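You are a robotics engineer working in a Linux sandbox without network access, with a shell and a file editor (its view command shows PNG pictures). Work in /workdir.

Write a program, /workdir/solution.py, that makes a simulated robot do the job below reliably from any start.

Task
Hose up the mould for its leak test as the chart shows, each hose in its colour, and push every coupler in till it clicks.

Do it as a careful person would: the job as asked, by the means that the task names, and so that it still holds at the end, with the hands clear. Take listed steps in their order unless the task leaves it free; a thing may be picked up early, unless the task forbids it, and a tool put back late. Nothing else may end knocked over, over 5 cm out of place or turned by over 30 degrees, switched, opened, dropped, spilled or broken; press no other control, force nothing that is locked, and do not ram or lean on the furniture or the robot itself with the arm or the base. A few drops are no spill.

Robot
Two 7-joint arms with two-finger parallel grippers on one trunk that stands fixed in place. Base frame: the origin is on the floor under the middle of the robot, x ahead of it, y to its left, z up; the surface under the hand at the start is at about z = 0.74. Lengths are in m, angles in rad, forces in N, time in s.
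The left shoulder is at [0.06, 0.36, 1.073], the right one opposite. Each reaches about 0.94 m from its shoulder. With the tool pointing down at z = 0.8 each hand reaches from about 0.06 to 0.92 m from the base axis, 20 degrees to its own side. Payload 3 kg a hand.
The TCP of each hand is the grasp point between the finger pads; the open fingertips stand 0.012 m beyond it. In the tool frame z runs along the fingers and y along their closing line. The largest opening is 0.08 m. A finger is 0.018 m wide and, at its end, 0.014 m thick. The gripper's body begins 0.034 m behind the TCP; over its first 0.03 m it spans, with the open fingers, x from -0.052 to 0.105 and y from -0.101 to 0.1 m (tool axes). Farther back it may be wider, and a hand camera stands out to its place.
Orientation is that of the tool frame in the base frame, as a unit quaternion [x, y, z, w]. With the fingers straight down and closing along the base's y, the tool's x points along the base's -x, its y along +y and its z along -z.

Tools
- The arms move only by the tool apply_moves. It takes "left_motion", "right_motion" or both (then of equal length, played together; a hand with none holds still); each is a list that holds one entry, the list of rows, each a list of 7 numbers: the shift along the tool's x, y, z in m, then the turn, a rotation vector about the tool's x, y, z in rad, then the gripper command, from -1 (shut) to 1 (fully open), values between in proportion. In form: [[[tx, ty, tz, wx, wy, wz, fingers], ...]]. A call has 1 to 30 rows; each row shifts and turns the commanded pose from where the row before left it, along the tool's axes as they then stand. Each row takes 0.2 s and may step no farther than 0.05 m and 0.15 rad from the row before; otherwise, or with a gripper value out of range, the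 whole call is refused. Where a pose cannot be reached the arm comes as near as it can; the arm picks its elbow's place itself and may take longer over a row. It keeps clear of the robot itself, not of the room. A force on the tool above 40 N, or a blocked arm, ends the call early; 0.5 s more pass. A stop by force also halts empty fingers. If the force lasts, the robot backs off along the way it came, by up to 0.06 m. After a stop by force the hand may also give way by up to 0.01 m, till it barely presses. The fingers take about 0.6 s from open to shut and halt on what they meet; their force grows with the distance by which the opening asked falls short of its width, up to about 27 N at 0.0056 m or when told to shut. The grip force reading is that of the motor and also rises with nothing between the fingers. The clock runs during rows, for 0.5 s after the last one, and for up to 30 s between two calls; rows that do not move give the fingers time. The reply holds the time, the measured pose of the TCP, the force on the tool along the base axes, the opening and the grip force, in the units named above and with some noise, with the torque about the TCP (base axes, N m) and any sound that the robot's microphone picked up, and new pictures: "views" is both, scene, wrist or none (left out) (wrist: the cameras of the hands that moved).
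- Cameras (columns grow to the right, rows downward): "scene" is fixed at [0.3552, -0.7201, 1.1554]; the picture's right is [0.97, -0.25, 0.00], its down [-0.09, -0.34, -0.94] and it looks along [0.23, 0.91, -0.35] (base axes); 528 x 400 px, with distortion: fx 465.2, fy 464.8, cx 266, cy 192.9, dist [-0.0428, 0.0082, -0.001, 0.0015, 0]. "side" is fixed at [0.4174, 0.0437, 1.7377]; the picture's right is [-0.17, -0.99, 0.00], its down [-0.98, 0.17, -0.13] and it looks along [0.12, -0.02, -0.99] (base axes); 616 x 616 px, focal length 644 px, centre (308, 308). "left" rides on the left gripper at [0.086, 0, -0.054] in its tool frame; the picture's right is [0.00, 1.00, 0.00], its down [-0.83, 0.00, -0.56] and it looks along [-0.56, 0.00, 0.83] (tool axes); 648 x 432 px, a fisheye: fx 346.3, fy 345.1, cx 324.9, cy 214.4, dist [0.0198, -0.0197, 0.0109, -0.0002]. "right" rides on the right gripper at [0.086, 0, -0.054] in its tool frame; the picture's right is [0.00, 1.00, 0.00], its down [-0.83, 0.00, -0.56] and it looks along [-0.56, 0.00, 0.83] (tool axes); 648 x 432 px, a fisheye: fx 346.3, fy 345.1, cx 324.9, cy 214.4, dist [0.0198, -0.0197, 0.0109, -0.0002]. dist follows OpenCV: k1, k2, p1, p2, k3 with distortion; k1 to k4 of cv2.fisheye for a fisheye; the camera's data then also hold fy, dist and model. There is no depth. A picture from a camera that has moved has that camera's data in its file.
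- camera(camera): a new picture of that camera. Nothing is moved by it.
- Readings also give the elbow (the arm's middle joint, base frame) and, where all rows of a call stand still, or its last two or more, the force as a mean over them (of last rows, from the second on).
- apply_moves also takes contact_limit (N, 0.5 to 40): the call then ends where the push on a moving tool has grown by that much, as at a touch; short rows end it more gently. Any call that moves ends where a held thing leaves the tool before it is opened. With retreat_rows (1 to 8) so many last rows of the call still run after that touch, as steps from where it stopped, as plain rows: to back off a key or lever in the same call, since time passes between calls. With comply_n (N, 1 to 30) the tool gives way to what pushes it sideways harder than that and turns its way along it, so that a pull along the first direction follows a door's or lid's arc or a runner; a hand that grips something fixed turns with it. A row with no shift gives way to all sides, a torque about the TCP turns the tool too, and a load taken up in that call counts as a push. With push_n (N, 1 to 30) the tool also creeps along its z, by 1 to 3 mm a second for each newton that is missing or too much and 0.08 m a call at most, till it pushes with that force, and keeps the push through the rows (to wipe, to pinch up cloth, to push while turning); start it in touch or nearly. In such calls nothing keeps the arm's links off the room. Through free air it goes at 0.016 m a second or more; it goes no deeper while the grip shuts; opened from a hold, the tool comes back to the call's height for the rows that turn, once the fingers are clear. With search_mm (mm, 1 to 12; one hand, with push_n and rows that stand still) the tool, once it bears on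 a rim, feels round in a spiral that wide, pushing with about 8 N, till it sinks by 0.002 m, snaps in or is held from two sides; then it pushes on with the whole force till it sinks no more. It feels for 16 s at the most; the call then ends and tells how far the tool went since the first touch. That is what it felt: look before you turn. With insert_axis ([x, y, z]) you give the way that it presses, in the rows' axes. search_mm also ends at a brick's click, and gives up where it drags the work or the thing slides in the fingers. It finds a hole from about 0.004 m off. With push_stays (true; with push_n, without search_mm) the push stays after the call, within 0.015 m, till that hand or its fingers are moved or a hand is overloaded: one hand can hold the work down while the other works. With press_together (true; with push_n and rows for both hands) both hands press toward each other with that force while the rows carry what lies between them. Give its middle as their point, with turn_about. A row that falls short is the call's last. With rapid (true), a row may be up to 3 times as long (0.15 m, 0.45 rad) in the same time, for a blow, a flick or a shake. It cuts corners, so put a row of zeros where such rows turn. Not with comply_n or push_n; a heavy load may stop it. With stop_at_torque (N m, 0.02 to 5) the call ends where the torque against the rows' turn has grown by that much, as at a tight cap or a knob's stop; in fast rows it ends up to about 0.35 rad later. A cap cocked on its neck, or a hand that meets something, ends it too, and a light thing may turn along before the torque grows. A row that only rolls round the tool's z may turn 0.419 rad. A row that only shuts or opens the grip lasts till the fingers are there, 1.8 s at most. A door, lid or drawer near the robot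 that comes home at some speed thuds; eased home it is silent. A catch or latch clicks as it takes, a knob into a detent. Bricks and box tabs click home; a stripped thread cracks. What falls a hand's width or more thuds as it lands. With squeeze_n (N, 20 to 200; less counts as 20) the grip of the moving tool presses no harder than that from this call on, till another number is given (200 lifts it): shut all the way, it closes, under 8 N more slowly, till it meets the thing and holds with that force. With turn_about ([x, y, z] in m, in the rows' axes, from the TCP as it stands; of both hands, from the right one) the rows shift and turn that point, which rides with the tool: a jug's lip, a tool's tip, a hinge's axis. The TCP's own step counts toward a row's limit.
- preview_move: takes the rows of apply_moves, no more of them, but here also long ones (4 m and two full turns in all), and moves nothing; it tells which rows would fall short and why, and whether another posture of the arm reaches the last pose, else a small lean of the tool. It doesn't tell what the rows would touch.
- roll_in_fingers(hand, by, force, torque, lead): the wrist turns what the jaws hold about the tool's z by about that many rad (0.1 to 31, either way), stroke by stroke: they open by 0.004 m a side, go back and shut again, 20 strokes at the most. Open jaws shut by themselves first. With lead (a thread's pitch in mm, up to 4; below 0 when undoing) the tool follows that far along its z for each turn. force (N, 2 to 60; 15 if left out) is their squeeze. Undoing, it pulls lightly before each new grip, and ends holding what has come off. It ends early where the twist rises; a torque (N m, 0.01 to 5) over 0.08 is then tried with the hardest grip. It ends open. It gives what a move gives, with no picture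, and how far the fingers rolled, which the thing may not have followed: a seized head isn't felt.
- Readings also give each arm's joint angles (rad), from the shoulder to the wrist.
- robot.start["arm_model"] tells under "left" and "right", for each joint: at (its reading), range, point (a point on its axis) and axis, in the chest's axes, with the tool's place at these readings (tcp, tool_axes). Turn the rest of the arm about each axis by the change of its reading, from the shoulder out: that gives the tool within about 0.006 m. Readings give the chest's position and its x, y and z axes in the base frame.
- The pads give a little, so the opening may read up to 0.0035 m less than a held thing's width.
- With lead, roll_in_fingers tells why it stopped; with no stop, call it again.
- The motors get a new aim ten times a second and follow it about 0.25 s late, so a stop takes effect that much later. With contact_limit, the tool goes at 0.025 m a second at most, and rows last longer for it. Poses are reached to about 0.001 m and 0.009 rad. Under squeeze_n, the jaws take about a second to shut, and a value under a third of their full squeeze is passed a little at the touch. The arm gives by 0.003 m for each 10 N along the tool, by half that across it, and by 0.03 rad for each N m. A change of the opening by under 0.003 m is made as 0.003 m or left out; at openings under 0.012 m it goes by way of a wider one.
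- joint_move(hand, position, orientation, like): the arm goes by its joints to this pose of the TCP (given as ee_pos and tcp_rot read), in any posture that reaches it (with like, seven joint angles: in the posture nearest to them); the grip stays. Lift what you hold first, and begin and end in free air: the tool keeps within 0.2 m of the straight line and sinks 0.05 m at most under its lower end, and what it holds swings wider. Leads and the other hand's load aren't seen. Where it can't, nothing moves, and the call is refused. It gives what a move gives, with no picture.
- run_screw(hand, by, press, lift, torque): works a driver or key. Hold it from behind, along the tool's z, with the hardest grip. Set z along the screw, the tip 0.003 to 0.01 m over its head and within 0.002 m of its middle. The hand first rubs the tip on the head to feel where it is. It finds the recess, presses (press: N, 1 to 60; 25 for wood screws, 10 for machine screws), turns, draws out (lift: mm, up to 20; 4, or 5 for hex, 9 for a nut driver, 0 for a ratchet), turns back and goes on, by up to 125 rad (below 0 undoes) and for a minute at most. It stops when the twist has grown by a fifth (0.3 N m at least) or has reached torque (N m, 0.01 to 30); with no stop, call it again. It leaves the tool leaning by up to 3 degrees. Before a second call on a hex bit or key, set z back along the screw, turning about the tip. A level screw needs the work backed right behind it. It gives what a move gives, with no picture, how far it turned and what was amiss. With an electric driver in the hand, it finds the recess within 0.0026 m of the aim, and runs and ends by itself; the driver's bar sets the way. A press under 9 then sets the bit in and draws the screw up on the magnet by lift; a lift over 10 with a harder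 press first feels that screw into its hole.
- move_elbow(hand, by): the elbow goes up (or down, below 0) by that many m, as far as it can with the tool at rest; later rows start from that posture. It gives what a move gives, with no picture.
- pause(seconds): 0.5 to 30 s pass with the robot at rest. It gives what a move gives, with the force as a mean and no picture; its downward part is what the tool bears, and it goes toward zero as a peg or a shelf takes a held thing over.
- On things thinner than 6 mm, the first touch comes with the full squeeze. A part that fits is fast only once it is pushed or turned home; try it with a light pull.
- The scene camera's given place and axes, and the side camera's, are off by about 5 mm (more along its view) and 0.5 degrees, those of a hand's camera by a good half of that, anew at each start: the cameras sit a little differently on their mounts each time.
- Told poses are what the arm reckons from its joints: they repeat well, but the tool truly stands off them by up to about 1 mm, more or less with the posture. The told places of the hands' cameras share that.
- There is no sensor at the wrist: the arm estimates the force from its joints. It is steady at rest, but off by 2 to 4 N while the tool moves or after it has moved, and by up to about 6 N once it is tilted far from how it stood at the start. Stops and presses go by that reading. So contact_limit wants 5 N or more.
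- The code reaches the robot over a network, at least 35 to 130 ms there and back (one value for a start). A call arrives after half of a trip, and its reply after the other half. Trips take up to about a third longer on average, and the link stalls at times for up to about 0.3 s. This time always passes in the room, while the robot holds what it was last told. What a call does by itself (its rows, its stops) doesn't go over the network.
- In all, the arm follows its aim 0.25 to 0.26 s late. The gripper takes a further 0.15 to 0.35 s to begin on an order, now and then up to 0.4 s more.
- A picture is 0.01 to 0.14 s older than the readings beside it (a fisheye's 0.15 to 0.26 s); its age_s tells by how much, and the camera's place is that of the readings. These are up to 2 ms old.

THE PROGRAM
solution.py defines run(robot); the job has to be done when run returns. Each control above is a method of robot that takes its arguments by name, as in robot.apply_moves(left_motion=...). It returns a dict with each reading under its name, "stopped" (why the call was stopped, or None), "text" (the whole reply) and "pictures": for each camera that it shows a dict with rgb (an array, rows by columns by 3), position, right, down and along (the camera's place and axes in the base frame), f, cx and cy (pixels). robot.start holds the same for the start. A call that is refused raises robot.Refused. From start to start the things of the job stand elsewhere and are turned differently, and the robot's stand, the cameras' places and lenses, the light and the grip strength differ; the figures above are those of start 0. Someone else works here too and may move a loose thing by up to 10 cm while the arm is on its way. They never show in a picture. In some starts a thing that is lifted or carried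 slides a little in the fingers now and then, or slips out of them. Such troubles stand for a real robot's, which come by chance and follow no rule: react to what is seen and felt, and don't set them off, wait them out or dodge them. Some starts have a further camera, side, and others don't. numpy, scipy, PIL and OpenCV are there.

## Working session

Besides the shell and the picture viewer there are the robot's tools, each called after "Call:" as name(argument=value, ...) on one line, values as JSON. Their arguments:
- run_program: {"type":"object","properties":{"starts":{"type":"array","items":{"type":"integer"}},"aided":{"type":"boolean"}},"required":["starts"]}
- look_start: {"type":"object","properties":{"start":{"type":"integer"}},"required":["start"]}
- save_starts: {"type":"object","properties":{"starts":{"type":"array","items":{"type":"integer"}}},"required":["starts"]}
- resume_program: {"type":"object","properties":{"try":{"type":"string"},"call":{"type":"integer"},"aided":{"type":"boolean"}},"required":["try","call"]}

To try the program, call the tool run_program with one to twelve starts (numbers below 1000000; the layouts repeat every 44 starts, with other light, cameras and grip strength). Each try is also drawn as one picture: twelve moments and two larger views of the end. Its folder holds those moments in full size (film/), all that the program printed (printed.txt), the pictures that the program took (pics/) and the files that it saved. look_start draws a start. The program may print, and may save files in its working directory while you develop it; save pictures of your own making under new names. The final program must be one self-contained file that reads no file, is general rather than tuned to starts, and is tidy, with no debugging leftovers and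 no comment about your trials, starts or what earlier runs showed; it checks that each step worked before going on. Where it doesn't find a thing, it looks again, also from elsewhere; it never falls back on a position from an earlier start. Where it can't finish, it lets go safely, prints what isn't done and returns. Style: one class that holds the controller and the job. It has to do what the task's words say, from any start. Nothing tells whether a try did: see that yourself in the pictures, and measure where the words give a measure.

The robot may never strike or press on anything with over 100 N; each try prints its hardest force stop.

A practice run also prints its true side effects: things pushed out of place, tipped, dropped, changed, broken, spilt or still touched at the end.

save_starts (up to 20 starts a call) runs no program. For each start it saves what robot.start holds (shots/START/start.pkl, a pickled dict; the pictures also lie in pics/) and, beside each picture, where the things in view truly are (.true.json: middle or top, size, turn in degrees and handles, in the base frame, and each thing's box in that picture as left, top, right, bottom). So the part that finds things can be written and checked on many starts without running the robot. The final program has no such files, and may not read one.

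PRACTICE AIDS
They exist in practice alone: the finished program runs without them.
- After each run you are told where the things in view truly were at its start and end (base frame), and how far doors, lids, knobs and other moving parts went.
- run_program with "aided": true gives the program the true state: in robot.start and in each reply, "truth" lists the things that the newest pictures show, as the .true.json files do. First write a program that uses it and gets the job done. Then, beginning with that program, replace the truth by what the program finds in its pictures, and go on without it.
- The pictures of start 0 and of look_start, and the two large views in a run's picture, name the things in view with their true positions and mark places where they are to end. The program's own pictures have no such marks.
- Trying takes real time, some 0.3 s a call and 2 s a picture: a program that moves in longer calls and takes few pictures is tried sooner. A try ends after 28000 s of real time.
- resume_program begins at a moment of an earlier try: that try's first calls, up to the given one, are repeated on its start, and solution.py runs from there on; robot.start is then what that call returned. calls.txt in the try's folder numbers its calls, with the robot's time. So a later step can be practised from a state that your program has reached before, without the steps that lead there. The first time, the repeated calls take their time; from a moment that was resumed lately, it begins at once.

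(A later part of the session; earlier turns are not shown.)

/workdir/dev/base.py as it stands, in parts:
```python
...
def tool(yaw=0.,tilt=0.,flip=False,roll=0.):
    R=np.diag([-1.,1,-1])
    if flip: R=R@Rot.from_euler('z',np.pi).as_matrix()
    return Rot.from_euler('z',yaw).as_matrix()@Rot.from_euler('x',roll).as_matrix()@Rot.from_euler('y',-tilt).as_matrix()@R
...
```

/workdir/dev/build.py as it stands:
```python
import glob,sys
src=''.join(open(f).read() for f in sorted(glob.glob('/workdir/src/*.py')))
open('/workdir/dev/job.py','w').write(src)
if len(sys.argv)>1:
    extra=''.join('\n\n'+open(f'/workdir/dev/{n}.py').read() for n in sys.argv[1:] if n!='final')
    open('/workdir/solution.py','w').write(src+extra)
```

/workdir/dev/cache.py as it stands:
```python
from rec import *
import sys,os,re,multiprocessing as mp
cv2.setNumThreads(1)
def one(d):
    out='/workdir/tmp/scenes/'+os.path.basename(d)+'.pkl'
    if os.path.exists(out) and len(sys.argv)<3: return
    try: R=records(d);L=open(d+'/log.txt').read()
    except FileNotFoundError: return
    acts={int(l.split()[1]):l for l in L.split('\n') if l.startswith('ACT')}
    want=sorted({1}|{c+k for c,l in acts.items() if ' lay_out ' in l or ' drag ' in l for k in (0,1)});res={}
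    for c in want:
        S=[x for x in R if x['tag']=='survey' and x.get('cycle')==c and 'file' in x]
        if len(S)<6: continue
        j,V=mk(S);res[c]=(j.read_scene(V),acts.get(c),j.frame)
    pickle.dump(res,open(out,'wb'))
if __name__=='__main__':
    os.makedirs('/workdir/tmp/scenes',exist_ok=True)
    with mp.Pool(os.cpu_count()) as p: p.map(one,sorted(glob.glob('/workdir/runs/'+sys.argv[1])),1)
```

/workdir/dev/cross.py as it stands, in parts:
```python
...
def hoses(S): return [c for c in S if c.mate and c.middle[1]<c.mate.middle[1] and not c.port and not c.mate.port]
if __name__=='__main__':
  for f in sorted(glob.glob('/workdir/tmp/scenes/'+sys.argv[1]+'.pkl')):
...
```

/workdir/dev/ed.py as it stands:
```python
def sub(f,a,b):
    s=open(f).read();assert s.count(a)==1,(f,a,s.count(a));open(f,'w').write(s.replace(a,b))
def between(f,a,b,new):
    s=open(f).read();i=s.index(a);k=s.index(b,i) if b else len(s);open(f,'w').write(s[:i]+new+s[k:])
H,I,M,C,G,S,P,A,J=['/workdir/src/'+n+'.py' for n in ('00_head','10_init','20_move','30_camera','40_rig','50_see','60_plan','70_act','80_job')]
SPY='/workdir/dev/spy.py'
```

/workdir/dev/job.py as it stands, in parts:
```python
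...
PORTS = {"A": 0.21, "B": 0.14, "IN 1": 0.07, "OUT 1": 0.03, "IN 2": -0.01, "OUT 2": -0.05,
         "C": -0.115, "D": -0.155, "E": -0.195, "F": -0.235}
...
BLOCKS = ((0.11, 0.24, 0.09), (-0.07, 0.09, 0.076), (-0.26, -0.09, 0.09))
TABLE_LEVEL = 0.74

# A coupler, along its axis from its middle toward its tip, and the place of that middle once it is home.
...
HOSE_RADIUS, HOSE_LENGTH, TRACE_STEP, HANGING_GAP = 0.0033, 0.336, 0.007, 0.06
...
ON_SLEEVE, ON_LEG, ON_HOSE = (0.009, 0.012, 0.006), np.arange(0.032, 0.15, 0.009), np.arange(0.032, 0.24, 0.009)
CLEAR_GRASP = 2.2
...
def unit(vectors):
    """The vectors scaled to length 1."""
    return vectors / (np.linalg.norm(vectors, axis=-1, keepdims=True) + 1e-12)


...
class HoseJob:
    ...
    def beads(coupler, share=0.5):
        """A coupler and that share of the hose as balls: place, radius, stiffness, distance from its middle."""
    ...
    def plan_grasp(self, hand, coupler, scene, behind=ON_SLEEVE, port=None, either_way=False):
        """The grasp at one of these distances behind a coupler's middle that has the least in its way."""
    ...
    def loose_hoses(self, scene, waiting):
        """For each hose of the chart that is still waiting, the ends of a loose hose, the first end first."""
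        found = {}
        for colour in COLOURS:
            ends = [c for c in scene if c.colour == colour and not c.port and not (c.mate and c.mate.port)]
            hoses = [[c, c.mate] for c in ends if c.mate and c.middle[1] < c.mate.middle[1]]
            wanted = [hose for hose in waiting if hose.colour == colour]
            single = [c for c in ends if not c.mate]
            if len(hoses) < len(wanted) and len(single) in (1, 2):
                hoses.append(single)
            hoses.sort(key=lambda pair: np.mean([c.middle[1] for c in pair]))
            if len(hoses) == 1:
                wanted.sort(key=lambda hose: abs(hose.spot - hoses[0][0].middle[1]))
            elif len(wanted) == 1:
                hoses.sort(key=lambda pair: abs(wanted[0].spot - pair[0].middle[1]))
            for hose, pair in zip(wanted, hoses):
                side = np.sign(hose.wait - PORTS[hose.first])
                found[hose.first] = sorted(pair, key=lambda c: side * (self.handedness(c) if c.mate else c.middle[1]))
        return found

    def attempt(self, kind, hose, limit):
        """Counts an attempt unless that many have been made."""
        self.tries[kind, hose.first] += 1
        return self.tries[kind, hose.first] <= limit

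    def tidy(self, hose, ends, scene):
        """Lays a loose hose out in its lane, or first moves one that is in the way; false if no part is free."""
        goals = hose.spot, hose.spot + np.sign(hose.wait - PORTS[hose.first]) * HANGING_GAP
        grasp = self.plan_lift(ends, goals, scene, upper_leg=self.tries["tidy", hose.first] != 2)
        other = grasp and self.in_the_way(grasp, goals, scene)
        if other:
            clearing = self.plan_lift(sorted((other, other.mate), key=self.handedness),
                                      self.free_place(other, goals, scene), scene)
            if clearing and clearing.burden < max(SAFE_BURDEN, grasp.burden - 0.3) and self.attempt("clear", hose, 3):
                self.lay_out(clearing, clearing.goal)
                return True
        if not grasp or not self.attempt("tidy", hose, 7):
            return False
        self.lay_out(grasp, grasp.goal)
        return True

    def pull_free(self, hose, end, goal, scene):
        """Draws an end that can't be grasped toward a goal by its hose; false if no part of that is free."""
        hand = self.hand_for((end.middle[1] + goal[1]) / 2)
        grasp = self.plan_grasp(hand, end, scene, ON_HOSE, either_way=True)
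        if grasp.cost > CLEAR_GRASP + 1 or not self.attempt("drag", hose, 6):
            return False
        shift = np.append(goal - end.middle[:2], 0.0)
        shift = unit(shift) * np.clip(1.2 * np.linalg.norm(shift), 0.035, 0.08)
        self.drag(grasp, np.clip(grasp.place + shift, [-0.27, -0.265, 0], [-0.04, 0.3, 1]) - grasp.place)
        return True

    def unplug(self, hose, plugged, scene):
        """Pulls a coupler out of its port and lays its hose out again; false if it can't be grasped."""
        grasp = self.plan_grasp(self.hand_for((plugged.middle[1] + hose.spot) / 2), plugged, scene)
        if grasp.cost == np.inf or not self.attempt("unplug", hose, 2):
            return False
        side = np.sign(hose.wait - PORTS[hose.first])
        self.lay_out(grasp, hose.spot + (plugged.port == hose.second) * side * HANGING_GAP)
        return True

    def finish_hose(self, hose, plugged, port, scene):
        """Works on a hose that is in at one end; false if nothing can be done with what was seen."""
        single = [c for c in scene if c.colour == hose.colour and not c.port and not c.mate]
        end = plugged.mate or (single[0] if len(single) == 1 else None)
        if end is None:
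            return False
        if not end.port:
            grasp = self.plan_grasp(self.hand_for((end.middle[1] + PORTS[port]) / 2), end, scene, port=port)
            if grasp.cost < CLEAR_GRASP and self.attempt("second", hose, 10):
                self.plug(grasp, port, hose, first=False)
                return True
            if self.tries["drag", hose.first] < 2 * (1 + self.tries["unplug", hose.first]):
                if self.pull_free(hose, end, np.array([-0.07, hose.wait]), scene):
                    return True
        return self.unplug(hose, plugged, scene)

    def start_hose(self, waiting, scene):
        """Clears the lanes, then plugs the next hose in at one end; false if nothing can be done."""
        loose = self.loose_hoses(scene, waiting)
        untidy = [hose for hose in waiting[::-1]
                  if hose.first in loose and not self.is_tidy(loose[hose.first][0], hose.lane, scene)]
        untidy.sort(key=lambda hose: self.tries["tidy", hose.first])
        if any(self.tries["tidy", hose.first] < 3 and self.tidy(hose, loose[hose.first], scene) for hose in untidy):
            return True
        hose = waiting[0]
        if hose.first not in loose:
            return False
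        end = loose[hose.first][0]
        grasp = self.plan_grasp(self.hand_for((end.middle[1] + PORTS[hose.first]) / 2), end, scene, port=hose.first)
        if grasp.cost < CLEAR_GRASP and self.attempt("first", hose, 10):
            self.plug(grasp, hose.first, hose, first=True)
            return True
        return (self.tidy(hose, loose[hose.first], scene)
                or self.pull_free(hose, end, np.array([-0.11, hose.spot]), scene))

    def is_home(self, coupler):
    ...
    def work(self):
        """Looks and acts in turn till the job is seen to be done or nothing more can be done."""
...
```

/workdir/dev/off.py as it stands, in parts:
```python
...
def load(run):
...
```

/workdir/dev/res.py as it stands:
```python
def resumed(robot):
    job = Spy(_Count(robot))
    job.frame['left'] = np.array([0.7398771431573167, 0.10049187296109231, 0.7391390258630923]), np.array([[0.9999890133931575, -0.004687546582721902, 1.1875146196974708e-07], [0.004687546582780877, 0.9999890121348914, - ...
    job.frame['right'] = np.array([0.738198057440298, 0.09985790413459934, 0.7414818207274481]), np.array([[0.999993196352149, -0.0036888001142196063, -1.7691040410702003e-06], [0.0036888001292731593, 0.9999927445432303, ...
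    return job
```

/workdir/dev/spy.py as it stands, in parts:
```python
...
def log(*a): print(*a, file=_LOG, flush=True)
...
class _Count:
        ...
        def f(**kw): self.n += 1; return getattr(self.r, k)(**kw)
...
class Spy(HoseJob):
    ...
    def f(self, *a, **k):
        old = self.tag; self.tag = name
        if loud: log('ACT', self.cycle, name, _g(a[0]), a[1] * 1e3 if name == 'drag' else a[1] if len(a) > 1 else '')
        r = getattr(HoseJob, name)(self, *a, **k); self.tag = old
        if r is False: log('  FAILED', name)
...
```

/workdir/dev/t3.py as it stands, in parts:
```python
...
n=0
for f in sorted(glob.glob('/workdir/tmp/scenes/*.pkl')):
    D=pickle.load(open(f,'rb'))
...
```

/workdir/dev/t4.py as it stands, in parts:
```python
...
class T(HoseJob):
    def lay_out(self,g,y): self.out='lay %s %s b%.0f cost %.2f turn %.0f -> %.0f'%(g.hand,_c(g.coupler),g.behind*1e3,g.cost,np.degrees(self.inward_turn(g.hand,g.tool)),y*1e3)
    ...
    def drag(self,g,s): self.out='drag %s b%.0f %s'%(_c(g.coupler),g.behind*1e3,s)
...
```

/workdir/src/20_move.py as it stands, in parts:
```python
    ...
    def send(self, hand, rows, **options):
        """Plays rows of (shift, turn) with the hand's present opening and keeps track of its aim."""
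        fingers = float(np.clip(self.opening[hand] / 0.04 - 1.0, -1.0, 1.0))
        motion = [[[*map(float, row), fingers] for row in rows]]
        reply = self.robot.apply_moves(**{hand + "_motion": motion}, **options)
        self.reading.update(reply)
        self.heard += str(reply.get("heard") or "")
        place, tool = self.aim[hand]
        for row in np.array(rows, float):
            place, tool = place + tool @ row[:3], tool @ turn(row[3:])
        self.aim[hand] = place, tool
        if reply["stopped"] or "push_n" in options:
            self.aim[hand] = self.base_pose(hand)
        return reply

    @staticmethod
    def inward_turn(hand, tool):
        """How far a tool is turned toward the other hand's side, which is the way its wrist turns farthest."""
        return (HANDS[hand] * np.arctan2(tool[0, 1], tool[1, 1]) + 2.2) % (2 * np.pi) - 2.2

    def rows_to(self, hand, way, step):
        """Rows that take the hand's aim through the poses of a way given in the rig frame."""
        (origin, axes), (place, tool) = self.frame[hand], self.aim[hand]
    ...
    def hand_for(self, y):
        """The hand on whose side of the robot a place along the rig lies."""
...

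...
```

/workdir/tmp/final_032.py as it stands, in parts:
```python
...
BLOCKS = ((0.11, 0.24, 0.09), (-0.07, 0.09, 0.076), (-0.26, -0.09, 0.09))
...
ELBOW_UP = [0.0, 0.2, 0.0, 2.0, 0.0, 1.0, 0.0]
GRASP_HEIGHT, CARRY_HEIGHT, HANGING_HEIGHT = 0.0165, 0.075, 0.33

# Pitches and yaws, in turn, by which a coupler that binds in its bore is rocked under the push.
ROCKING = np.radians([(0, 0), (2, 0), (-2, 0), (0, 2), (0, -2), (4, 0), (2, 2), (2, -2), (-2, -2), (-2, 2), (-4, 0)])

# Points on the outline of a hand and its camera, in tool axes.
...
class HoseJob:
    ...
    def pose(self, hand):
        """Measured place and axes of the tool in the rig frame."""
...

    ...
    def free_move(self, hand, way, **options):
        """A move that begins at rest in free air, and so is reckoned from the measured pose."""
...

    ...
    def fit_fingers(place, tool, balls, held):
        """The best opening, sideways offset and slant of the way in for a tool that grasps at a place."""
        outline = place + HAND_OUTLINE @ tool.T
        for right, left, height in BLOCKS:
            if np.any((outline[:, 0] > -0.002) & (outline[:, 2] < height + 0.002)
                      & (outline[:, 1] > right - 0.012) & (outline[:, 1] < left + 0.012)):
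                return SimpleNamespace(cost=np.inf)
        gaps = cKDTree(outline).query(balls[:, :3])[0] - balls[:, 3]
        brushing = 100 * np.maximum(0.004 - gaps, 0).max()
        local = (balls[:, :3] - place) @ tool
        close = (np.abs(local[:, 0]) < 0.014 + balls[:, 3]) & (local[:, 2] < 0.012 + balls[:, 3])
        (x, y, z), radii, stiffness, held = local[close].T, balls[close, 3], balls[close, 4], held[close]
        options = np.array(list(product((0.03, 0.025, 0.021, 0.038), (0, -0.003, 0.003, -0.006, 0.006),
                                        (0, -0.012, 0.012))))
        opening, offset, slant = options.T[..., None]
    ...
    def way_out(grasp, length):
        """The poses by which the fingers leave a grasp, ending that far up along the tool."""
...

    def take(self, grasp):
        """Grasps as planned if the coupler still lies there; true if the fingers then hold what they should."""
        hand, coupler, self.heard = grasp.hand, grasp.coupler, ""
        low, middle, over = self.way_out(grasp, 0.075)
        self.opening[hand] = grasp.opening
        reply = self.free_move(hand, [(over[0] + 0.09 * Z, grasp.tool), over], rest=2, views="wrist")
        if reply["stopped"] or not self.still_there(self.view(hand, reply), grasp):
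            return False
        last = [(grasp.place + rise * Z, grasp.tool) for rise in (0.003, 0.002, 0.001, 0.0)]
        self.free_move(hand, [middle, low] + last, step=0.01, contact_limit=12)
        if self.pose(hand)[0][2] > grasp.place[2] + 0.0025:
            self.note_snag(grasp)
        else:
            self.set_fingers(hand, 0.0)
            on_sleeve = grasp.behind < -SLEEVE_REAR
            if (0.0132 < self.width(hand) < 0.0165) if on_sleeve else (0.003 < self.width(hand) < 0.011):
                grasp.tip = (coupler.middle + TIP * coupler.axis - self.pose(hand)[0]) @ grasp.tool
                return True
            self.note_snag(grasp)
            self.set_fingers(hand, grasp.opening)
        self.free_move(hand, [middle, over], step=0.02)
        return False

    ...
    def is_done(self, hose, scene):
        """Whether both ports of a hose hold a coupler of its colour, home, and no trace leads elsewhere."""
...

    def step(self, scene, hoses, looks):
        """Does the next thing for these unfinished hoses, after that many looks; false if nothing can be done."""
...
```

```bash
cd /workdir/dev; cat > e12.py <<'E'
from ed import *
between(J,'    def pull_free(','    def unplug(','''    def pull_free(self, hose, end, shift, scene):
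        """Draws an end that can't be grasped by its hose, by about that shift; false if no part of it is free."""
        grasp = self.plan_grasp(self.hand_for(end.middle[1] + shift[1] / 2), end, scene, ON_HOSE, either_way=True)
        if grasp.cost > CLEAR_GRASP + 1 or not self.attempt("drag", hose, 6):
            return False
        shift = unit(shift) * np.clip(1.2 * np.linalg.norm(shift), 0.035, 0.08)
        to_edges = np.minimum(TABLE_CORNER - self.beads(end, 0.75)[:, :2].min(0), 0.0)
        self.drag(grasp, np.append(np.clip(shift, to_edges, [-0.04, 0.3] - grasp.place[:2]), 0.0))
        return True

''')
sub(J,'''self.pull_free(hose, end, np.array([-0.07, hose.wait]), scene)''','''self.pull_free(hose, end, [-0.07, hose.wait] - end.middle[:2], scene)''')
sub(J,'''        return (self.tidy(hose, loose[hose.first], scene)
                or self.pull_free(hose, end, np.array([-0.11, hose.spot]), scene))
''','''        to_lane = [-0.18, np.mean(self.spots(hose))] - self.beads(end, 1.0)[:, :2].mean(0)
        return self.tidy(hose, loose[hose.first], scene) or self.pull_free(hose, end, to_lane, scene)
''')
sub(J,'''    def tidy(self, hose, ends, scene):
''','''    @staticmethod
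    def spots(hose):
        """Where the first and the second end of a hose belong while it lies in its lane."""
        return hose.spot, hose.spot + np.sign(hose.wait - PORTS[hose.first]) * HANGING_GAP

    def tidy(self, hose, ends, scene):
''')
sub(J,'''        goals = hose.spot, hose.spot + np.sign(hose.wait - PORTS[hose.first]) * HANGING_GAP
''','''        goals = self.spots(hose)
''')
sub(J,'''        side = np.sign(hose.wait - PORTS[hose.first])
        self.lay_out(grasp, hose.spot + (plugged.port == hose.second) * side * HANGING_GAP)
''','''        self.lay_out(grasp, self.spots(hose)[plugged.port == hose.second])
''')
sub(H,'''TABLE_LEVEL = 0.74
''','''
# The table: its height over the floor, and how far back and to the right a hose may be drawn on it.
TABLE_LEVEL, TABLE_CORNER = 0.74, np.array([-0.28, -0.27])
''')
E
python3 e12.py; cat > x10.py <<'E'
def run(robot):
    job = resumed(robot)
    class Enough(Exception): pass
    plug = job.plug
    def stop(g, port, hose, first):
        if port == 'F': raise Enough
        plug(g, port, hose, first)
    job.plug = stop
    try: job.work()
    except Enough: pass
    log('END', 't=%.0f' % job.reading['t'], 'cycles', job.cycle, [h.first for h in job.undone])
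E
cd ..; python3 dev/build.py spy res x10; cd dev; OMP_NUM_THREADS=1 python3 t4.py | head -6
```

```text
3 ['bla(-105,-214,8 y-115)', 'bla(-86,-224,8 y-123)'] drag bla(-86,-224,8 y-123) b41 [-0.074 -0.024  0.   ]
4 ['bla(-155,-135,8 y-169)', 'bla(-153,-158,8 y-140)'] drag bla(-155,-135,8 y-169) b104 [-0.062 -0.051  0.   ]
5 ['bla(-152,-177,8 y-169)', 'bla(-150,-201,8 y-140)'] drag bla(-152,-177,8 y-169) b104 [-0.074 -0.031  0.   ]
6 ['bla(-146,-177,8 y-164)', 'bla(-144,-200,8 y-135)'] drag bla(-146,-177,8 y-164) b104 [-0.073 -0.034  0.   ]
7 ['bla(-146,-167,8 y-163)', 'bla(-136,-197,8 y-131)'] drag bla(-146,-167,8 y-163) b113 [-0.07  -0.039  0.   ]
8 ['bla(-149,-161,8 y-166)', 'bla(-137,-196,8 y-132)'] lay right bla(-149,-161,8 y-166) b6 cost 1.88 turn 170 -> -165
```

Call:
resume_program(try="035_start50051", call=102)

```text
start 50051: the program ran to its end; ended at 470 s after 90 calls; force stops 0; side effects: none; picture: runs/037_start50051/film.png
truly, at the start (base frame, m): blue hose middle [0.541, 0.112, 0.744]; blue coupler middle [0.649, 0.142, 0.748], turned -85.0 degrees; blue coupler middle [0.652, 0.1, 0.748], turned -85.0 degrees; blue hose middle [0.565, 0.233, 0.744]; blue coupler middle [0.677, 0.229, 0.748], turned -107.0 degrees; blue coupler middle [0.665, 0.189, 0.748], turned -107.0 degrees; red hose middle [0.478, 0.339, 0.744]; red coupler middle [0.584, 0.305, 0.748], turned -119.0 degrees; red coupler middle [0.564, 0.268, 0.748], turned -119.0 degrees; red hose middle [0.551, -0.01, 0.753]; red coupler middle [0.651, 0.019, 0.75], turned 115.0 degrees; red coupler middle [0.659, -0.02, 0.749], turned 77.0 degrees; black hose middle [0.634, -0.02, 0.756]; black coupler middle [0.656, -0.116, 0.75], turned -179.0 degrees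; black coupler middle [0.634, -0.117, 0.748], turned -168.0 degrees; locating ring middle [0.525, 0.48, 0.745], turned -90.0 degrees
truly, at the end (base frame, m): blue hose middle [0.541, 0.114, 0.744]; blue coupler middle [0.649, 0.142, 0.748], turned -85.0 degrees; blue coupler middle [0.652, 0.101, 0.748], turned -87.0 degrees; blue hose middle [0.565, 0.233, 0.744]; blue coupler middle [0.677, 0.229, 0.748], turned -107.0 degrees; blue coupler middle [0.665, 0.189, 0.748], turned -107.0 degrees; red hose middle [0.542, 0.383, 0.744]; red coupler middle [0.649, 0.411, 0.748], turned -89.0 degrees; red coupler middle [0.652, 0.352, 0.748], turned -96.0 degrees; red hose middle [0.544, 0.039, 0.747]; red coupler middle [0.653, 0.021, 0.748], turned 93.0 degrees; red coupler middle [0.653, 0.067, 0.749], turned 93.0 degrees; black hose middle [0.631, -0.071, 0.773]; black coupler middle [0.728, -0.055, 0.782], turned -90.0 degrees; black coupler middle [0.728, -0.095, 0.782], turned -90.0 degrees; guide bush middle [0.67, 0.48, 0.753], turned -90.0 degrees
```

Call:
resume_program(try="035_start50051", call=80)

```text
start 50051: the program ran to its end; ended at 702 s after 192 calls; force stops 2, the hardest at 45 N; side effects: none; picture: runs/038_start50051/film.png
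truly, at the start (base frame, m): blue hose middle [0.541, 0.112, 0.744]; blue coupler middle [0.649, 0.142, 0.748], turned -85.0 degrees; blue coupler middle [0.652, 0.1, 0.748], turned -85.0 degrees; blue hose middle [0.565, 0.233, 0.744]; blue coupler middle [0.677, 0.229, 0.748], turned -107.0 degrees; blue coupler middle [0.665, 0.189, 0.748], turned -107.0 degrees; red hose middle [0.478, 0.339, 0.744]; red coupler middle [0.584, 0.305, 0.748], turned -119.0 degrees; red coupler middle [0.564, 0.268, 0.748], turned -119.0 degrees; red hose middle [0.551, -0.01, 0.753]; red coupler middle [0.651, 0.019, 0.75], turned 115.0 degrees; red coupler middle [0.659, -0.02, 0.749], turned 77.0 degrees; black hose middle [0.634, -0.02, 0.756]; black coupler middle [0.656, -0.116, 0.75], turned -179.0 degrees; black coupler middle [0.634, -0.117, 0.748], turned -168.0 degrees; locating ring middle [0.525, 0.48, 0.745], turned -90.0 degrees
truly, at the end (base frame, m): blue hose middle [0.541, 0.114, 0.744]; blue coupler middle [0.649, 0.142, 0.748], turned -85.0 degrees; blue coupler middle [0.652, 0.101, 0.748], turned -87.0 degrees; blue hose middle [0.565, 0.233, 0.744]; blue coupler middle [0.677, 0.229, 0.748], turned -107.0 degrees; blue coupler middle [0.665, 0.189, 0.748], turned -107.0 degrees; red hose middle [0.542, 0.383, 0.744]; red coupler middle [0.649, 0.411, 0.748], turned -89.0 degrees; red coupler middle [0.652, 0.352, 0.748], turned -96.0 degrees; red hose middle [0.544, 0.039, 0.747]; red coupler middle [0.653, 0.021, 0.748], turned 93.0 degrees; red coupler middle [0.653, 0.067, 0.749], turned 93.0 degrees; black hose middle [0.631, -0.072, 0.773]; black coupler middle [0.728, -0.055, 0.782], turned -90.0 degrees; black coupler middle [0.728, -0.095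, 0.782], turned -90.0 degrees; guide bush middle [0.67, 0.48, 0.753], turned -90.0 degrees
```

```bash
cd /workdir; for d in runs/037* runs/038*; do echo $d; grep -v "^  plan\|^  lift\|^    [0-9]" $d/log.txt | sed 's/| red.*//; s/| blu.*//' | cut -c1-200; grep "FORCE\|STOP\|thud" $d/log.txt | cut -c1-200; done
```

```text
runs/037_start50051
SURVEY 1 call 10 t=265 10 bla(-150,-200,8 y-140 p-1 s0.78)~bla(-152,-177,8 y-169 p-4 s0.81)m0.00 
ACT 1 drag cost 0.39 r bla(-152,-177,8 y-169 p-4 s0.81) b104 at[ -50.  -158.8   15.5] yaw19 tilt20 open21 slant0 [-73.8 -31.    0. ]
SURVEY 2 call 28 t=312 10 bla(-216,-236,8 y-135 p-0 s0.73)~bla(-223,-215,8 y-166 p-3 s0.74)m0.00 
ACT 2 lay_out cost 1.77 r bla(-223,-215,8 y-166 p-3 s0.74) b86 at[-139.7 -195.9   18.1] yaw166 tilt20 open30 slant-0 -0.165
SURVEY 3 call 48 t=373 10 bla(-89,-209,8 y2 p0 s0.84)~bla(-95,-158,8 y9 p0 s0.85)m0.00 
ACT 3 plug cost 0.00 r bla(-95,-158,8 y9 p0 s0.85) b9 at[-103.6 -159.8   16.5] yaw9 tilt20 open30 slant0 D
  there True [ 1.4 -0.   0. ] 0.56
SURVEY 4 call 69 t=422 10 bla(-28,-203,8 y-7 p0 s0.73)~bla@D(-12,-155,42 y0 p0 s0.65)m0.00 
ACT 4 plug cost 0.08 r bla(-28,-203,8 y-7 p0 s0.73) b12 at[ -40.3 -201.1   16.5] yaw-7 tilt20 open30 slant0 E
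  there True [0.5 0.8 0. ] 0.52
SURVEY 5 call 90 t=470 10 E=D[-12 -13 s0.64 0.65 m0.00] 
END t=470 cycles 5 ['F', 'C', 'A', 'OUT 1']
runs/038_start50051
SURVEY 1 call 10 t=215 10 bla(-153,-158,8 y-140 p-2 s0.79)~bla(-154,-135,8 y-169 p-5 s0.82)m0.00 
ACT 1 drag cost 0.39 r bla(-154,-135,8 y-169 p-5 s0.82) b104 at[ -52.6 -117.6   17.1] yaw18 tilt20 open21 slant0 [-61.8 -50.9   0. ]
SURVEY 2 call 28 t=262 10 bla(-210,-207,8 y-139 p-1 s0.72)~bla(-215,-186,8 y-170 p-6 s0.78)m0.00 
ACT 2 lay_out cost 1.75 r bla(-215,-186,8 y-170 p-6 s0.78) b86 at[-130.6 -172.7   18.2] yaw161 tilt20 open30 slant-0 -0.165
  FAILED take
SURVEY 3 call 42 t=301 10 bla(-210,-207,8 y-138 p-1 s0.71)~bla(-215,-186,8 y-170 p-5 s0.77)m0.00 
ACT 3 lay_out cost 1.93 r bla(-215,-186,8 y-170 p-5 s0.77) b86 at[-132.4 -179.3   18.1] yaw177 tilt25 open30 slant-0 -0.165
  FAILED take
SURVEY 4 call 56 t=340 10 bla(-210,-208,8 y-139 p-2 s0.73)~bla(-215,-186,8 y-170 p-4 s0.77)m0.00 
ACT 4 lay_out cost 2.32 r bla(-215,-186,8 y-170 p-4 s0.77) b86 at[-130.4 -173.1   18.2] yaw164 tilt20 open21 slant-0 -0.165
  FAILED take
SURVEY 5 call 70 t=379 10 bla(-210,-208,8 y-139 p-1 s0.70)~bla(-215,-186,9 y-170 p-8 s0.76)m0.00 
ACT 5 lay_out cost 2.68 r bla(-210,-208,8 y-139 p-1 s0.70) b95 at[-126.  -178.6   18.1] yaw-171 tilt14 open25 slant-0 -0.165
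  FAILED take
SURVEY 6 call 84 t=420 10 bla(-210,-208,8 y-139 p-2 s0.71)~bla(-215,-186,8 y-170 p-7 s0.77)m0.00 
ACT 6 lay_out cost 3.00 r bla(-215,-186,8 y-170 p-7 s0.77) b86 at[-131.4 -179.8   18.1] yaw-180 tilt25 open21 slant-0 -0.165
  FAILED take
SURVEY 7 call 98 t=459 10 bla(-210,-207,8 y-138 p-2 s0.69)~bla(-216,-186,8 y-170 p-5 s0.77)m0.00 
ACT 7 drag cost 0.40 r bla(-216,-186,8 y-170 p-5 s0.77) b113 at[-104.3 -166.2   18.1] yaw13 tilt20 open25 slant0 [-39.  -41.1   0. ]
SURVEY 8 call 116 t=503 10 bla(-253,-237,8 y-146 p-1 s0.72)~bla(-255,-215,8 y-177 p-2 s0.75)m0.00 
ACT 8 lay_out cost 1.69 r bla(-253,-237,8 y-146 p-1 s0.72) b131 at[-130.4 -206.2   15.5] yaw-174 tilt20 open30 slant-0 -0.165
  FAILED take
SURVEY 9 call 130 t=544 10 bla(-253,-237,8 y-146 p-0 s0.72)~bla(-255,-215,8 y-177 p-2 s0.76)m0.00 
ACT 9 lay_out cost 1.69 r bla(-255,-215,8 y-177 p-2 s0.76) b104 at[-148.7 -208.6   15.5] yaw-167 tilt20 open21 slant-0 -0.165
JOINT right [0.34, 0.24, -0.47, 1.92, 0.13, 1.02, -0.19] -> [-0.05, 0.21, -0.06, 1.92, 0.01, 1.0, -0.11] None [ -79.8 -520.3  278.3]
SURVEY 10 call 151 t=605 10 bla(-87,-204,8 y2 p-0 s0.82)~bla(-91,-177,8 y-3 p-0 s0.84)m0.00 
ACT 10 plug cost 1.89 r bla(-91,-177,8 y-3 p-0 s0.84) b12 at[-102.4 -170.1   16.5] yaw-3 tilt20 open25 slant0 D
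  there True [ 4.7 -0.4  0. ] 0.56
SURVEY 11 call 172 t=654 10 bla(-28,-209,8 y-11 p0 s0.74)~bla@D(-12,-155,42 y0 p0 s0.61)m0.00 
ACT 11 plug cost 0.04 r bla(-28,-209,8 y-11 p0 s0.74) b12 at[ -39.7 -206.8   16.5] yaw-11 tilt20 open30 slant0 E
  there True [-0.8  0.2 -0. ] 0.52
SURVEY 12 call 192 t=702 10 E=D[-12 -13 s0.63 0.61 m0.00] 
END t=702 cycles 12 ['F', 'C', 'A', 'OUT 1']
    45 t=314 take r [ -98.6 -181.1   70.8] F [ 0.3 -1.  -1.9] w29.9 FORCE40  
    87 t=433 take r [ -98.4 -179.2   72.4] F [ 0.8  1.1 -0.7] w20.9 FORCE40  
```

```bash
cd /workdir; grep -A4 "^ACT [234589] lay" runs/038*/log.txt | grep "^    [0-9]" | cut -c1-140; sed -n '/^ACT 2 lay/,/^SURVEY 3/p' runs/037*/log.txt | grep "^    [0-9]" | cut -c1-140; grep -n "^8[0-9] \|^6[0-9] " runs/035_start50051/calls.txt | tr '\n' ' ' | sed 's/apply_moves//g'
```

```text
    29 t=272 take r [-107.2 -180.2   87.1] F [ 0.4 -1.3 -1.6] w29.6   
    30 t=274 take r [-115.2 -177.8   63.1] F [-1.7 -0.6  1.4] w29.6 TOUCH  
    31 t=275 take r [-106.1 -181.7   88.3] F [ 2.2 -0.6 -1.5] w29.6   
    43 t=311 take r [ -99.8 -181.5   85.1] F [ 1.9 -1.1 -1.6] w29.9   
    44 t=313 take r [-100.5 -181.2   81.7] F [ 0.2 -0.9 -0.4] w29.9 TOUCH  
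    45 t=314 take r [ -98.6 -181.1   70.8] F [ 0.3 -1.  -1.9] w29.9 FORCE40  
    57 t=349 take r [-105.1 -179.9   88.2] F [1.4 0.2 0.2] w21.5   
    58 t=352 take r [-113.5 -177.2   65.4] F [ 0.1 -0.2 -0.3] w21.5 TOUCH  
    59 t=353 take r [-105.4 -180.8   87.7] F [-0.4 -0.2 -0.9] w21.5   
    71 t=389 take r [-107.2 -175.4   91.1] F [ 0.5 -0.2 -0.4] w25.2   
    72 t=392 take r [-118.4 -176.1   45.5] F [ 0.9 -1.8 -0.6] w25.2 TOUCH  
    73 t=394 take r [-108.  -177.1   90.5] F [ 1.2 -0.1 -0.6] w25.2   
    117 t=514 take r [-104.7 -204.4   84.1] F [-0.5 -1.3  0.7] w30.2   
    118 t=516 take r [-109.4 -203.5   71.5] F [-2.9 -1.6  3.5] w30.2 TOUCH  
    119 t=517 take r [-103.9 -204.4   85.4] F [-0.  -1.8 -0.5] w30.2   
    131 t=555 take r [-123.7 -203.2   85.2] F [ 1.4 -0.3 -1.2] w21.3   
    132 t=559 take r [-148.3 -208.6   14.9] F [ 1.2 -1.   0.5] w21.3   
    133 t=560 take r [-148.4 -208.4   14.8] F [ 1.7 -1.1  0.9] w5.3   
    134 t=567 swing r [-116.7 -216.4  273.4] F [-0.4 -0.3 -1. ] w5.3   
    29 t=324 take r [-114.2 -203.3   87.1] F [-0.7  1.2  0. ] w30.4   
    30 t=328 take r [-139.7 -195.6   17.6] F [ 0.3 -1.   0.6] w30.4   
    31 t=329 take r [-139.7 -195.6   17.5] F [ 0.3 -0.9  0.7] w5.6   
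    32 t=336 swing r [-100.9 -212.6  283.2] F [-0.9 -0.4 -0.2] w5.6   
    33 t=341 swing r [-151.4 -224.5   74.5] F [-0.1 -0.3  0.1] w5.6   
    34 t=343 put_down r [-176.1 -225.    74.8] F [ 1.5  0.3 -0.4] w5.6   
    35 t=346 put_down r [-176.1 -164.6   16.4] F [ 0.2 -0.3  0.3] w5.6   
    36 t=348 let_go r [-176.1 -164.6   16.5] F [ 0.3 -0.2  0.4] w25.6   
    37 t=349 let_go r [-200.1 -165.    82.9] F [1.1 0.5 1. ] w25.6   
60:60 147.3 s  61:61 149.1 s  62:62 150.8 s  63:63 152.6 s  64:64 154.4 s  65:65 156.2 s  66:66 159.0 s  67:67 162.2 s  68:68 163.9 s  69:69 166.3 s  80:80 194.5 s  81:81 196.3 s  82:82 198.1 s  83:83 199.9 s  84:84 202.8 s  85:85 205.1 s  86:86 206.9 s  87:87 209.3 s  88:88 217.2 s  89:89 221.3 s  
```

```bash
cd /workdir/dev; cat > e13.py <<'E'
from ed import *
sub(P,'''        for right, left, height in BLOCKS:
            if np.any((outline[:, 0] > -0.002) & (outline[:, 2] < height + 0.002)
                      & (outline[:, 1] > right - 0.012) & (outline[:, 1] < left + 0.012)):
''','''        swept = np.concatenate([outline - rise * tool[:, 2] for rise in np.linspace(0.0, WAY_IN, 11)])
        for right, left, height in BLOCKS:
            if np.any((swept[:, 0] > -0.002) & (swept[:, 2] < height + 0.002)
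                      & (swept[:, 1] > right - 0.012) & (swept[:, 1] < left + 0.012)):
''')
sub(A,'self.way_out(grasp, 0.075)','self.way_out(grasp, WAY_IN)')
sub(A,'''        self.free_move(hand, [middle, over], step=0.02)
''','''        self.free_move(hand, [middle, over] if self.pose(hand)[0][2] < middle[0][2] else [over], step=0.02)
''')
sub(H,'''GRASP_HEIGHT, CARRY_HEIGHT, HANGING_HEIGHT = 0.0165, 0.075, 0.33
''','''GRASP_HEIGHT, CARRY_HEIGHT, HANGING_HEIGHT = 0.0165, 0.075, 0.33

# The length of the last stretch to a grasp, which runs along the tool.
WAY_IN = 0.075
''')
E
python3 e13.py; cd ..; python3 dev/build.py spy res x10; cd dev; python3 cache.py '031_*' >/dev/null 2>&1; cp ../tmp/final_032.py old.py; cat > t6.py <<'E'
from cross import *
import old,job,rec,sys
from multiprocessing import Pool
def mk(base):
    class T(base):
        def rep(self,k,g,*a): self.out=(k,g.hand,g.coupler.colour,round(g.coupler.middle[1]*1e3),round(g.behind*1e3),tuple(np.round(g.place*1e3).astype(int).tolist()),round(np.degrees(np.arctan2(-g.tool[0,1],g.tool[1,1]))),round(g.cost,1),*a)
        def lay_out(self,g,y): self.rep('lay',g,round(y*1e3))
        def plug(self,g,port,*a,**k): self.rep('plug',g,port)
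        def drag(self,g,s): self.rep('drag',g,tuple(np.round(s[:2]*1e3).astype(int).tolist()))
        def press(self,g): self.rep('press',g)
    return T
def one(f):
    D=pickle.load(open(f,'rb'));out=[];n=0
    for cyc,(S,act,fr) in D.items():
        r=[]
        for m in (old,job):
            j=mk(m.HoseJob)(rec._R);j.frame=fr;j.out=None;j.clicked=set(PORTS)
            H=[h for h in m.CHART if not j.is_done(h,S)]
            if H: j.step(S,H,1)
            r.append(j.out)
        n+=1
        if (r[0] and r[0][:7]+r[0][8:])!=(r[1] and r[1][:7]+r[1][8:]): out.append('%s %s %s | %s'%(f[20:-4],cyc,*[' '.join(map(str,x or ['none'])).replace(', ',',') for x in r]))
    return n,out
if __name__=='__main__':
    with Pool(4) as p: R=p.map(one,sorted(glob.glob('/workdir/tmp/scenes/*.pkl')))
    print(sum(n for n,_ in R))
    for _,o in R:
        for l in o: print(l)
E
time OMP_NUM_THREADS=1 timeout 560 python3 t6.py 2>&1 | cut -c1-170 | head -40
```

```text
480
018_start23 3 drag right black -226 167 (-52,-65,16) -23 0.6 (-64,48) | drag right black -226 167 (-52,-65,16) -23 0.6 (-73,-18)
018_start23 7 drag right black -226 167 (-47,-66,16) -15 1.2 (-64,49) | drag right black -226 167 (-47,-66,16) -15 1.2 (-73,-18)
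020_start23 3 drag right black -145 50 (-70,-103,29) 34 0.5 (-20,-29) | drag right black -145 50 (-70,-103,29) 34 0.5 (-68,-43)
027_start1107 6 drag right black -150 185 (-28,5,16) -3 0.8 (-60,-17) | drag right black -150 185 (-28,5,16) -3 0.8 (-58,-55)
030_start2242 6 drag right black -51 131 (-225,-67,16) -8 2.7 (-10,-79) | drag right black -51 131 (-225,-67,16) -8 2.7 (1,-80)
030_start2242 8 drag right black -52 131 (-226,-63,16) -6 3.1 (-10,-79) | drag right black -52 131 (-226,-63,16) -6 3.1 (1,-80)
030_start2242 10 drag right black -52 131 (-226,-63,16) -7 3.1 (-10,-79) | drag right black -52 131 (-226,-63,16) -7 3.1 (1,-80)
030_start2242 13 drag right black -52 131 (-225,-64,16) -6 3.1 (-11,-79) | drag right black -52 131 (-225,-64,16) -6 3.1 (1,-80)
030_start2242 16 drag right black -52 131 (-229,-63,16) -16 3.1 (-10,-79) | drag right black -52 131 (-229,-63,16) -16 3.1 (1,-80)
030_start2242 28 drag right black -53 131 (-223,-63,16) -10 2.5 (-11,-79) | drag right black -53 131 (-223,-63,16) -10 2.5 (0,-80)
030_start2242 29 drag right black -53 122 (-217,-60,16) -12 2.9 (-11,-79) | drag right black -53 122 (-217,-60,16) -12 2.9 (1,-80)
031_start3323 3 drag right black -227 185 (-27,-62,16) 3 0.8 (-61,51) | drag right black -227 185 (-27,-62,16) 3 0.8 (-74,-18)
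real	1m16.720s
user	2m5.538s
sys	0m0.152s
```

Call:
resume_program(try="035_start50051", call=60)

```text
start 50051: the program ran to its end; ended at 371 s after 91 calls; force stops 0; side effects: none; picture: runs/039_start50051/film.png
truly, at the start (base frame, m): blue hose middle [0.541, 0.112, 0.744]; blue coupler middle [0.649, 0.142, 0.748], turned -85.0 degrees; blue coupler middle [0.652, 0.1, 0.748], turned -85.0 degrees; blue hose middle [0.565, 0.233, 0.744]; blue coupler middle [0.677, 0.229, 0.748], turned -107.0 degrees; blue coupler middle [0.665, 0.189, 0.748], turned -107.0 degrees; red hose middle [0.478, 0.339, 0.744]; red coupler middle [0.584, 0.305, 0.748], turned -119.0 degrees; red coupler middle [0.564, 0.268, 0.748], turned -119.0 degrees; red hose middle [0.551, -0.01, 0.753]; red coupler middle [0.651, 0.019, 0.75], turned 115.0 degrees; red coupler middle [0.659, -0.02, 0.749], turned 77.0 degrees; black hose middle [0.634, -0.02, 0.756]; black coupler middle [0.656, -0.116, 0.75], turned -179.0 degrees; black coupler middle [0.634, -0.117, 0.748], turned -168.0 degrees; locating ring middle [0.525, 0.48, 0.745], turned -90.0 degrees
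truly, at the end (base frame, m): blue hose middle [0.541, 0.114, 0.744]; blue coupler middle [0.649, 0.142, 0.748], turned -85.0 degrees; blue coupler middle [0.652, 0.101, 0.748], turned -87.0 degrees; blue hose middle [0.565, 0.233, 0.744]; blue coupler middle [0.677, 0.229, 0.748], turned -107.0 degrees; blue coupler middle [0.665, 0.189, 0.748], turned -107.0 degrees; red hose middle [0.542, 0.383, 0.744]; red coupler middle [0.649, 0.411, 0.748], turned -89.0 degrees; red coupler middle [0.652, 0.352, 0.748], turned -96.0 degrees; red hose middle [0.544, 0.038, 0.747]; red coupler middle [0.654, 0.016, 0.748], turned 91.0 degrees; red coupler middle [0.653, 0.066, 0.749], turned 92.0 degrees; black hose middle [0.631, -0.074, 0.772]; black coupler middle [0.728, -0.055, 0.781], turned -90.0 degrees; black coupler middle [0.728, -0.095, 0.782], turned -90.0 degrees; guide bush middle [0.67, 0.48, 0.753], turned -90.0 degrees
```

Call:
resume_program(try="035_start50051", call=80)

```text
start 50051: the program ran to its end; ended at 413 s after 89 calls; force stops 0; side effects: none; picture: runs/040_start50051/film.png
truly, at the start (base frame, m): blue hose middle [0.541, 0.112, 0.744]; blue coupler middle [0.649, 0.142, 0.748], turned -85.0 degrees; blue coupler middle [0.652, 0.1, 0.748], turned -85.0 degrees; blue hose middle [0.565, 0.233, 0.744]; blue coupler middle [0.677, 0.229, 0.748], turned -107.0 degrees; blue coupler middle [0.665, 0.189, 0.748], turned -107.0 degrees; red hose middle [0.478, 0.339, 0.744]; red coupler middle [0.584, 0.305, 0.748], turned -119.0 degrees; red coupler middle [0.564, 0.268, 0.748], turned -119.0 degrees; red hose middle [0.551, -0.01, 0.753]; red coupler middle [0.651, 0.019, 0.75], turned 115.0 degrees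; red coupler middle [0.659, -0.02, 0.749], turned 77.0 degrees; black hose middle [0.634, -0.02, 0.756]; black coupler middle [0.656, -0.116, 0.75], turned -179.0 degrees; black coupler middle [0.634, -0.117, 0.748], turned -168.0 degrees; locating ring middle [0.525, 0.48, 0.745], turned -90.0 degrees
truly, at the end (base frame, m): blue hose middle [0.541, 0.114, 0.744]; blue coupler middle [0.649, 0.142, 0.748], turned -85.0 degrees; blue coupler middle [0.652, 0.101, 0.748], turned -87.0 degrees; blue hose middle [0.565, 0.233, 0.744]; blue coupler middle [0.677, 0.229, 0.748], turned -107.0 degrees; blue coupler middle [0.665, 0.189, 0.748], turned -107.0 degrees; red hose middle [0.542, 0.383, 0.744]; red coupler middle [0.649, 0.411, 0.748], turned -89.0 degrees; red coupler middle [0.652, 0.352, 0.748], turned -96.0 degrees; red hose middle [0.544, 0.039, 0.747]; red coupler middle [0.653, 0.021, 0.748], turned 93.0 degrees; red coupler middle [0.653, 0.067, 0.749], turned 93.0 degrees; black hose middle [0.631, -0.072, 0.773]; black coupler middle [0.728, -0.055, 0.782], turned -90.0 degrees; black coupler middle [0.728, -0.095, 0.782], turned -90.0 degrees; guide bush middle [0.67, 0.48, 0.753], turned -90.0 degrees
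```

Call:
resume_program(try="035_start50051", call=172)

```text
start 50051: the program ran to its end; ended at 587 s after 72 calls; force stops 0; side effects: none; picture: runs/041_start50051/film.png
truly, at the start (base frame, m): blue hose middle [0.541, 0.112, 0.744]; blue coupler middle [0.649, 0.142, 0.748], turned -85.0 degrees; blue coupler middle [0.652, 0.1, 0.748], turned -85.0 degrees; blue hose middle [0.565, 0.233, 0.744]; blue coupler middle [0.677, 0.229, 0.748], turned -107.0 degrees; blue coupler middle [0.665, 0.189, 0.748], turned -107.0 degrees; red hose middle [0.478, 0.339, 0.744]; red coupler middle [0.584, 0.305, 0.748], turned -119.0 degrees; red coupler middle [0.564, 0.268, 0.748], turned -119.0 degrees; red hose middle [0.551, -0.01, 0.753]; red coupler middle [0.651, 0.019, 0.75], turned 115.0 degrees; red coupler middle [0.659, -0.02, 0.749], turned 77.0 degrees; black hose middle [0.634, -0.02, 0.756]; black coupler middle [0.656, -0.116, 0.75], turned -179.0 degrees; black coupler middle [0.634, -0.117, 0.748], turned -168.0 degrees; locating ring middle [0.525, 0.48, 0.745], turned -90.0 degrees
truly, at the end (base frame, m): blue hose middle [0.541, 0.114, 0.744]; blue coupler middle [0.649, 0.142, 0.748], turned -85.0 degrees; blue coupler middle [0.652, 0.101, 0.748], turned -87.0 degrees; blue hose middle [0.565, 0.233, 0.744]; blue coupler middle [0.677, 0.229, 0.748], turned -107.0 degrees; blue coupler middle [0.665, 0.189, 0.748], turned -107.0 degrees; red hose middle [0.542, 0.383, 0.744]; red coupler middle [0.649, 0.411, 0.748], turned -89.0 degrees; red coupler middle [0.652, 0.352, 0.748], turned -96.0 degrees; red hose middle [0.544, 0.039, 0.747]; red coupler middle [0.653, 0.021, 0.748], turned 93.0 degrees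; red coupler middle [0.653, 0.067, 0.749], turned 93.0 degrees; black hose middle [0.631, -0.072, 0.773]; black coupler middle [0.728, -0.055, 0.782], turned -90.0 degrees; black coupler middle [0.728, -0.095, 0.782], turned -90.0 degrees; guide bush middle [0.67, 0.48, 0.753], turned -90.0 degrees
```

```bash
cd /workdir; for d in runs/039* runs/040* runs/041*; do echo $d; grep -v "^  plan\|^  lift\|^    [0-9]\|there\|^JOINT" $d/log.txt | sed 's/| red.*//; s/| blu.*//; s/ p-*[0-9]* s[0-9.]*//g' | cut -c1-140; grep "FORCE\|STOP\|thud" $d/log.txt | cut -c1-200; done
```

```text
runs/039_start50051
SURVEY 1 call 10 t=168 10 bla(-87,-223,8 y-123)~bla(-106,-214,8 y-115)m0.00 
ACT 1 drag cost 0.90 r bla(-87,-223,8 y-123) b41 at[ -61.8 -192.1   15.5] yaw38 tilt25 open25 slant0 [-74.3 -24.7   0. ]
SURVEY 2 call 28 t=211 10 bla(-166,-241,8 y-143)~bla(-186,-217,8 y-137)m0.00 
ACT 2 lay_out cost 1.93 r bla(-166,-241,8 y-143) b32 at[-138.1 -225.1   15.5] yaw-172 tilt14 open30 slant-0 -0.165
SURVEY 3 call 49 t=274 10 bla(-86,-248,8 y-12)~bla(-87,-161,8 y9)m0.00 
ACT 3 plug cost 0.00 r bla(-87,-161,8 y9) b9 at[ -95.9 -162.7   16.5] yaw9 tilt20 open30 slant0 D
SURVEY 4 call 70 t=324 10 bla(-29,-238,8 y-22)~bla@D(-13,-155,42 y0)m0.00 
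ACT 4 plug cost 0.36 r bla(-29,-238,8 y-22) b12 at[ -40.1 -233.9   16.5] yaw-6 tilt20 open38 slant0 E
SURVEY 5 call 91 t=371 10 E=D[-13 -13 s0.60 0.62 m0.00] 
END t=371 cycles 5 ['F', 'C', 'A', 'OUT 1']
runs/040_start50051
SURVEY 1 call 10 t=216 10 bla(-153,-158,8 y-140)~bla(-155,-135,8 y-169)m0.00 
ACT 1 drag cost 0.39 r bla(-155,-135,8 y-169) b104 at[ -52.9 -116.9   16.7] yaw19 tilt20 open21 slant0 [-61.5 -51.2   0. ]
SURVEY 2 call 28 t=260 10 bla(-209,-209,8 y-138)~bla(-216,-188,8 y-169)m0.00 
ACT 2 lay_out cost 1.91 r bla(-216,-188,8 y-169) b86 at[-132.4 -173.7   18.1] yaw164 tilt14 open25 slant-0 -0.165
SURVEY 3 call 48 t=317 10 bla(-89,-209,8 y2)~bla(-95,-157,8 y8)m0.00 
ACT 3 plug cost 0.00 r bla(-95,-157,8 y8) b9 at[-103.6 -158.8   16.5] yaw8 tilt20 open30 slant0 D
SURVEY 4 call 69 t=366 10 bla(-28,-206,8 y-7)~bla@D(-12,-155,42 y0)m0.00 
ACT 4 plug cost 0.13 r bla(-28,-206,8 y-7) b9 at[ -37.2 -205.2   16.5] yaw1 tilt20 open30 slant0 E
SURVEY 5 call 89 t=412 10 E=D[-12 -12 s0.62 0.62 m0.00] 
END t=412 cycles 5 ['F', 'C', 'A', 'OUT 1']
runs/041_start50051
SURVEY 1 call 10 t=430 10 bla(-140,-197,8 y-134)~bla(-151,-161,8 y-169)m0.00 
ACT 1 lay_out cost 1.82 r bla(-151,-161,8 y-169) b6 at[-145.3 -159.6   16.5] yaw166 tilt17 open30 slant-0 -0.165
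SURVEY 2 call 30 t=489 10 bla(-89,-202,8 y-2)~bla(-92,-165,8 y-1)m0.00 
ACT 2 plug cost 0.34 r bla(-92,-165,8 y-1) b9 at[-101.1 -162.2   16.5] yaw-1 tilt20 open30 slant0 D
SURVEY 3 call 51 t=541 10 bla(-29,-193,8 y-1)~bla@D(-13,-155,42 y0)m0.00 
ACT 3 plug cost 0.62 r bla(-29,-193,8 y-1) b12 at[ -40.5 -192.7   16.5] yaw-1 tilt25 open21 slant0 E
SURVEY 4 call 72 t=587 10 E=D[-12 -12 s0.62 0.64 m0.00] 
END t=587 cycles 4 ['F', 'C', 'A', 'OUT 1']
```

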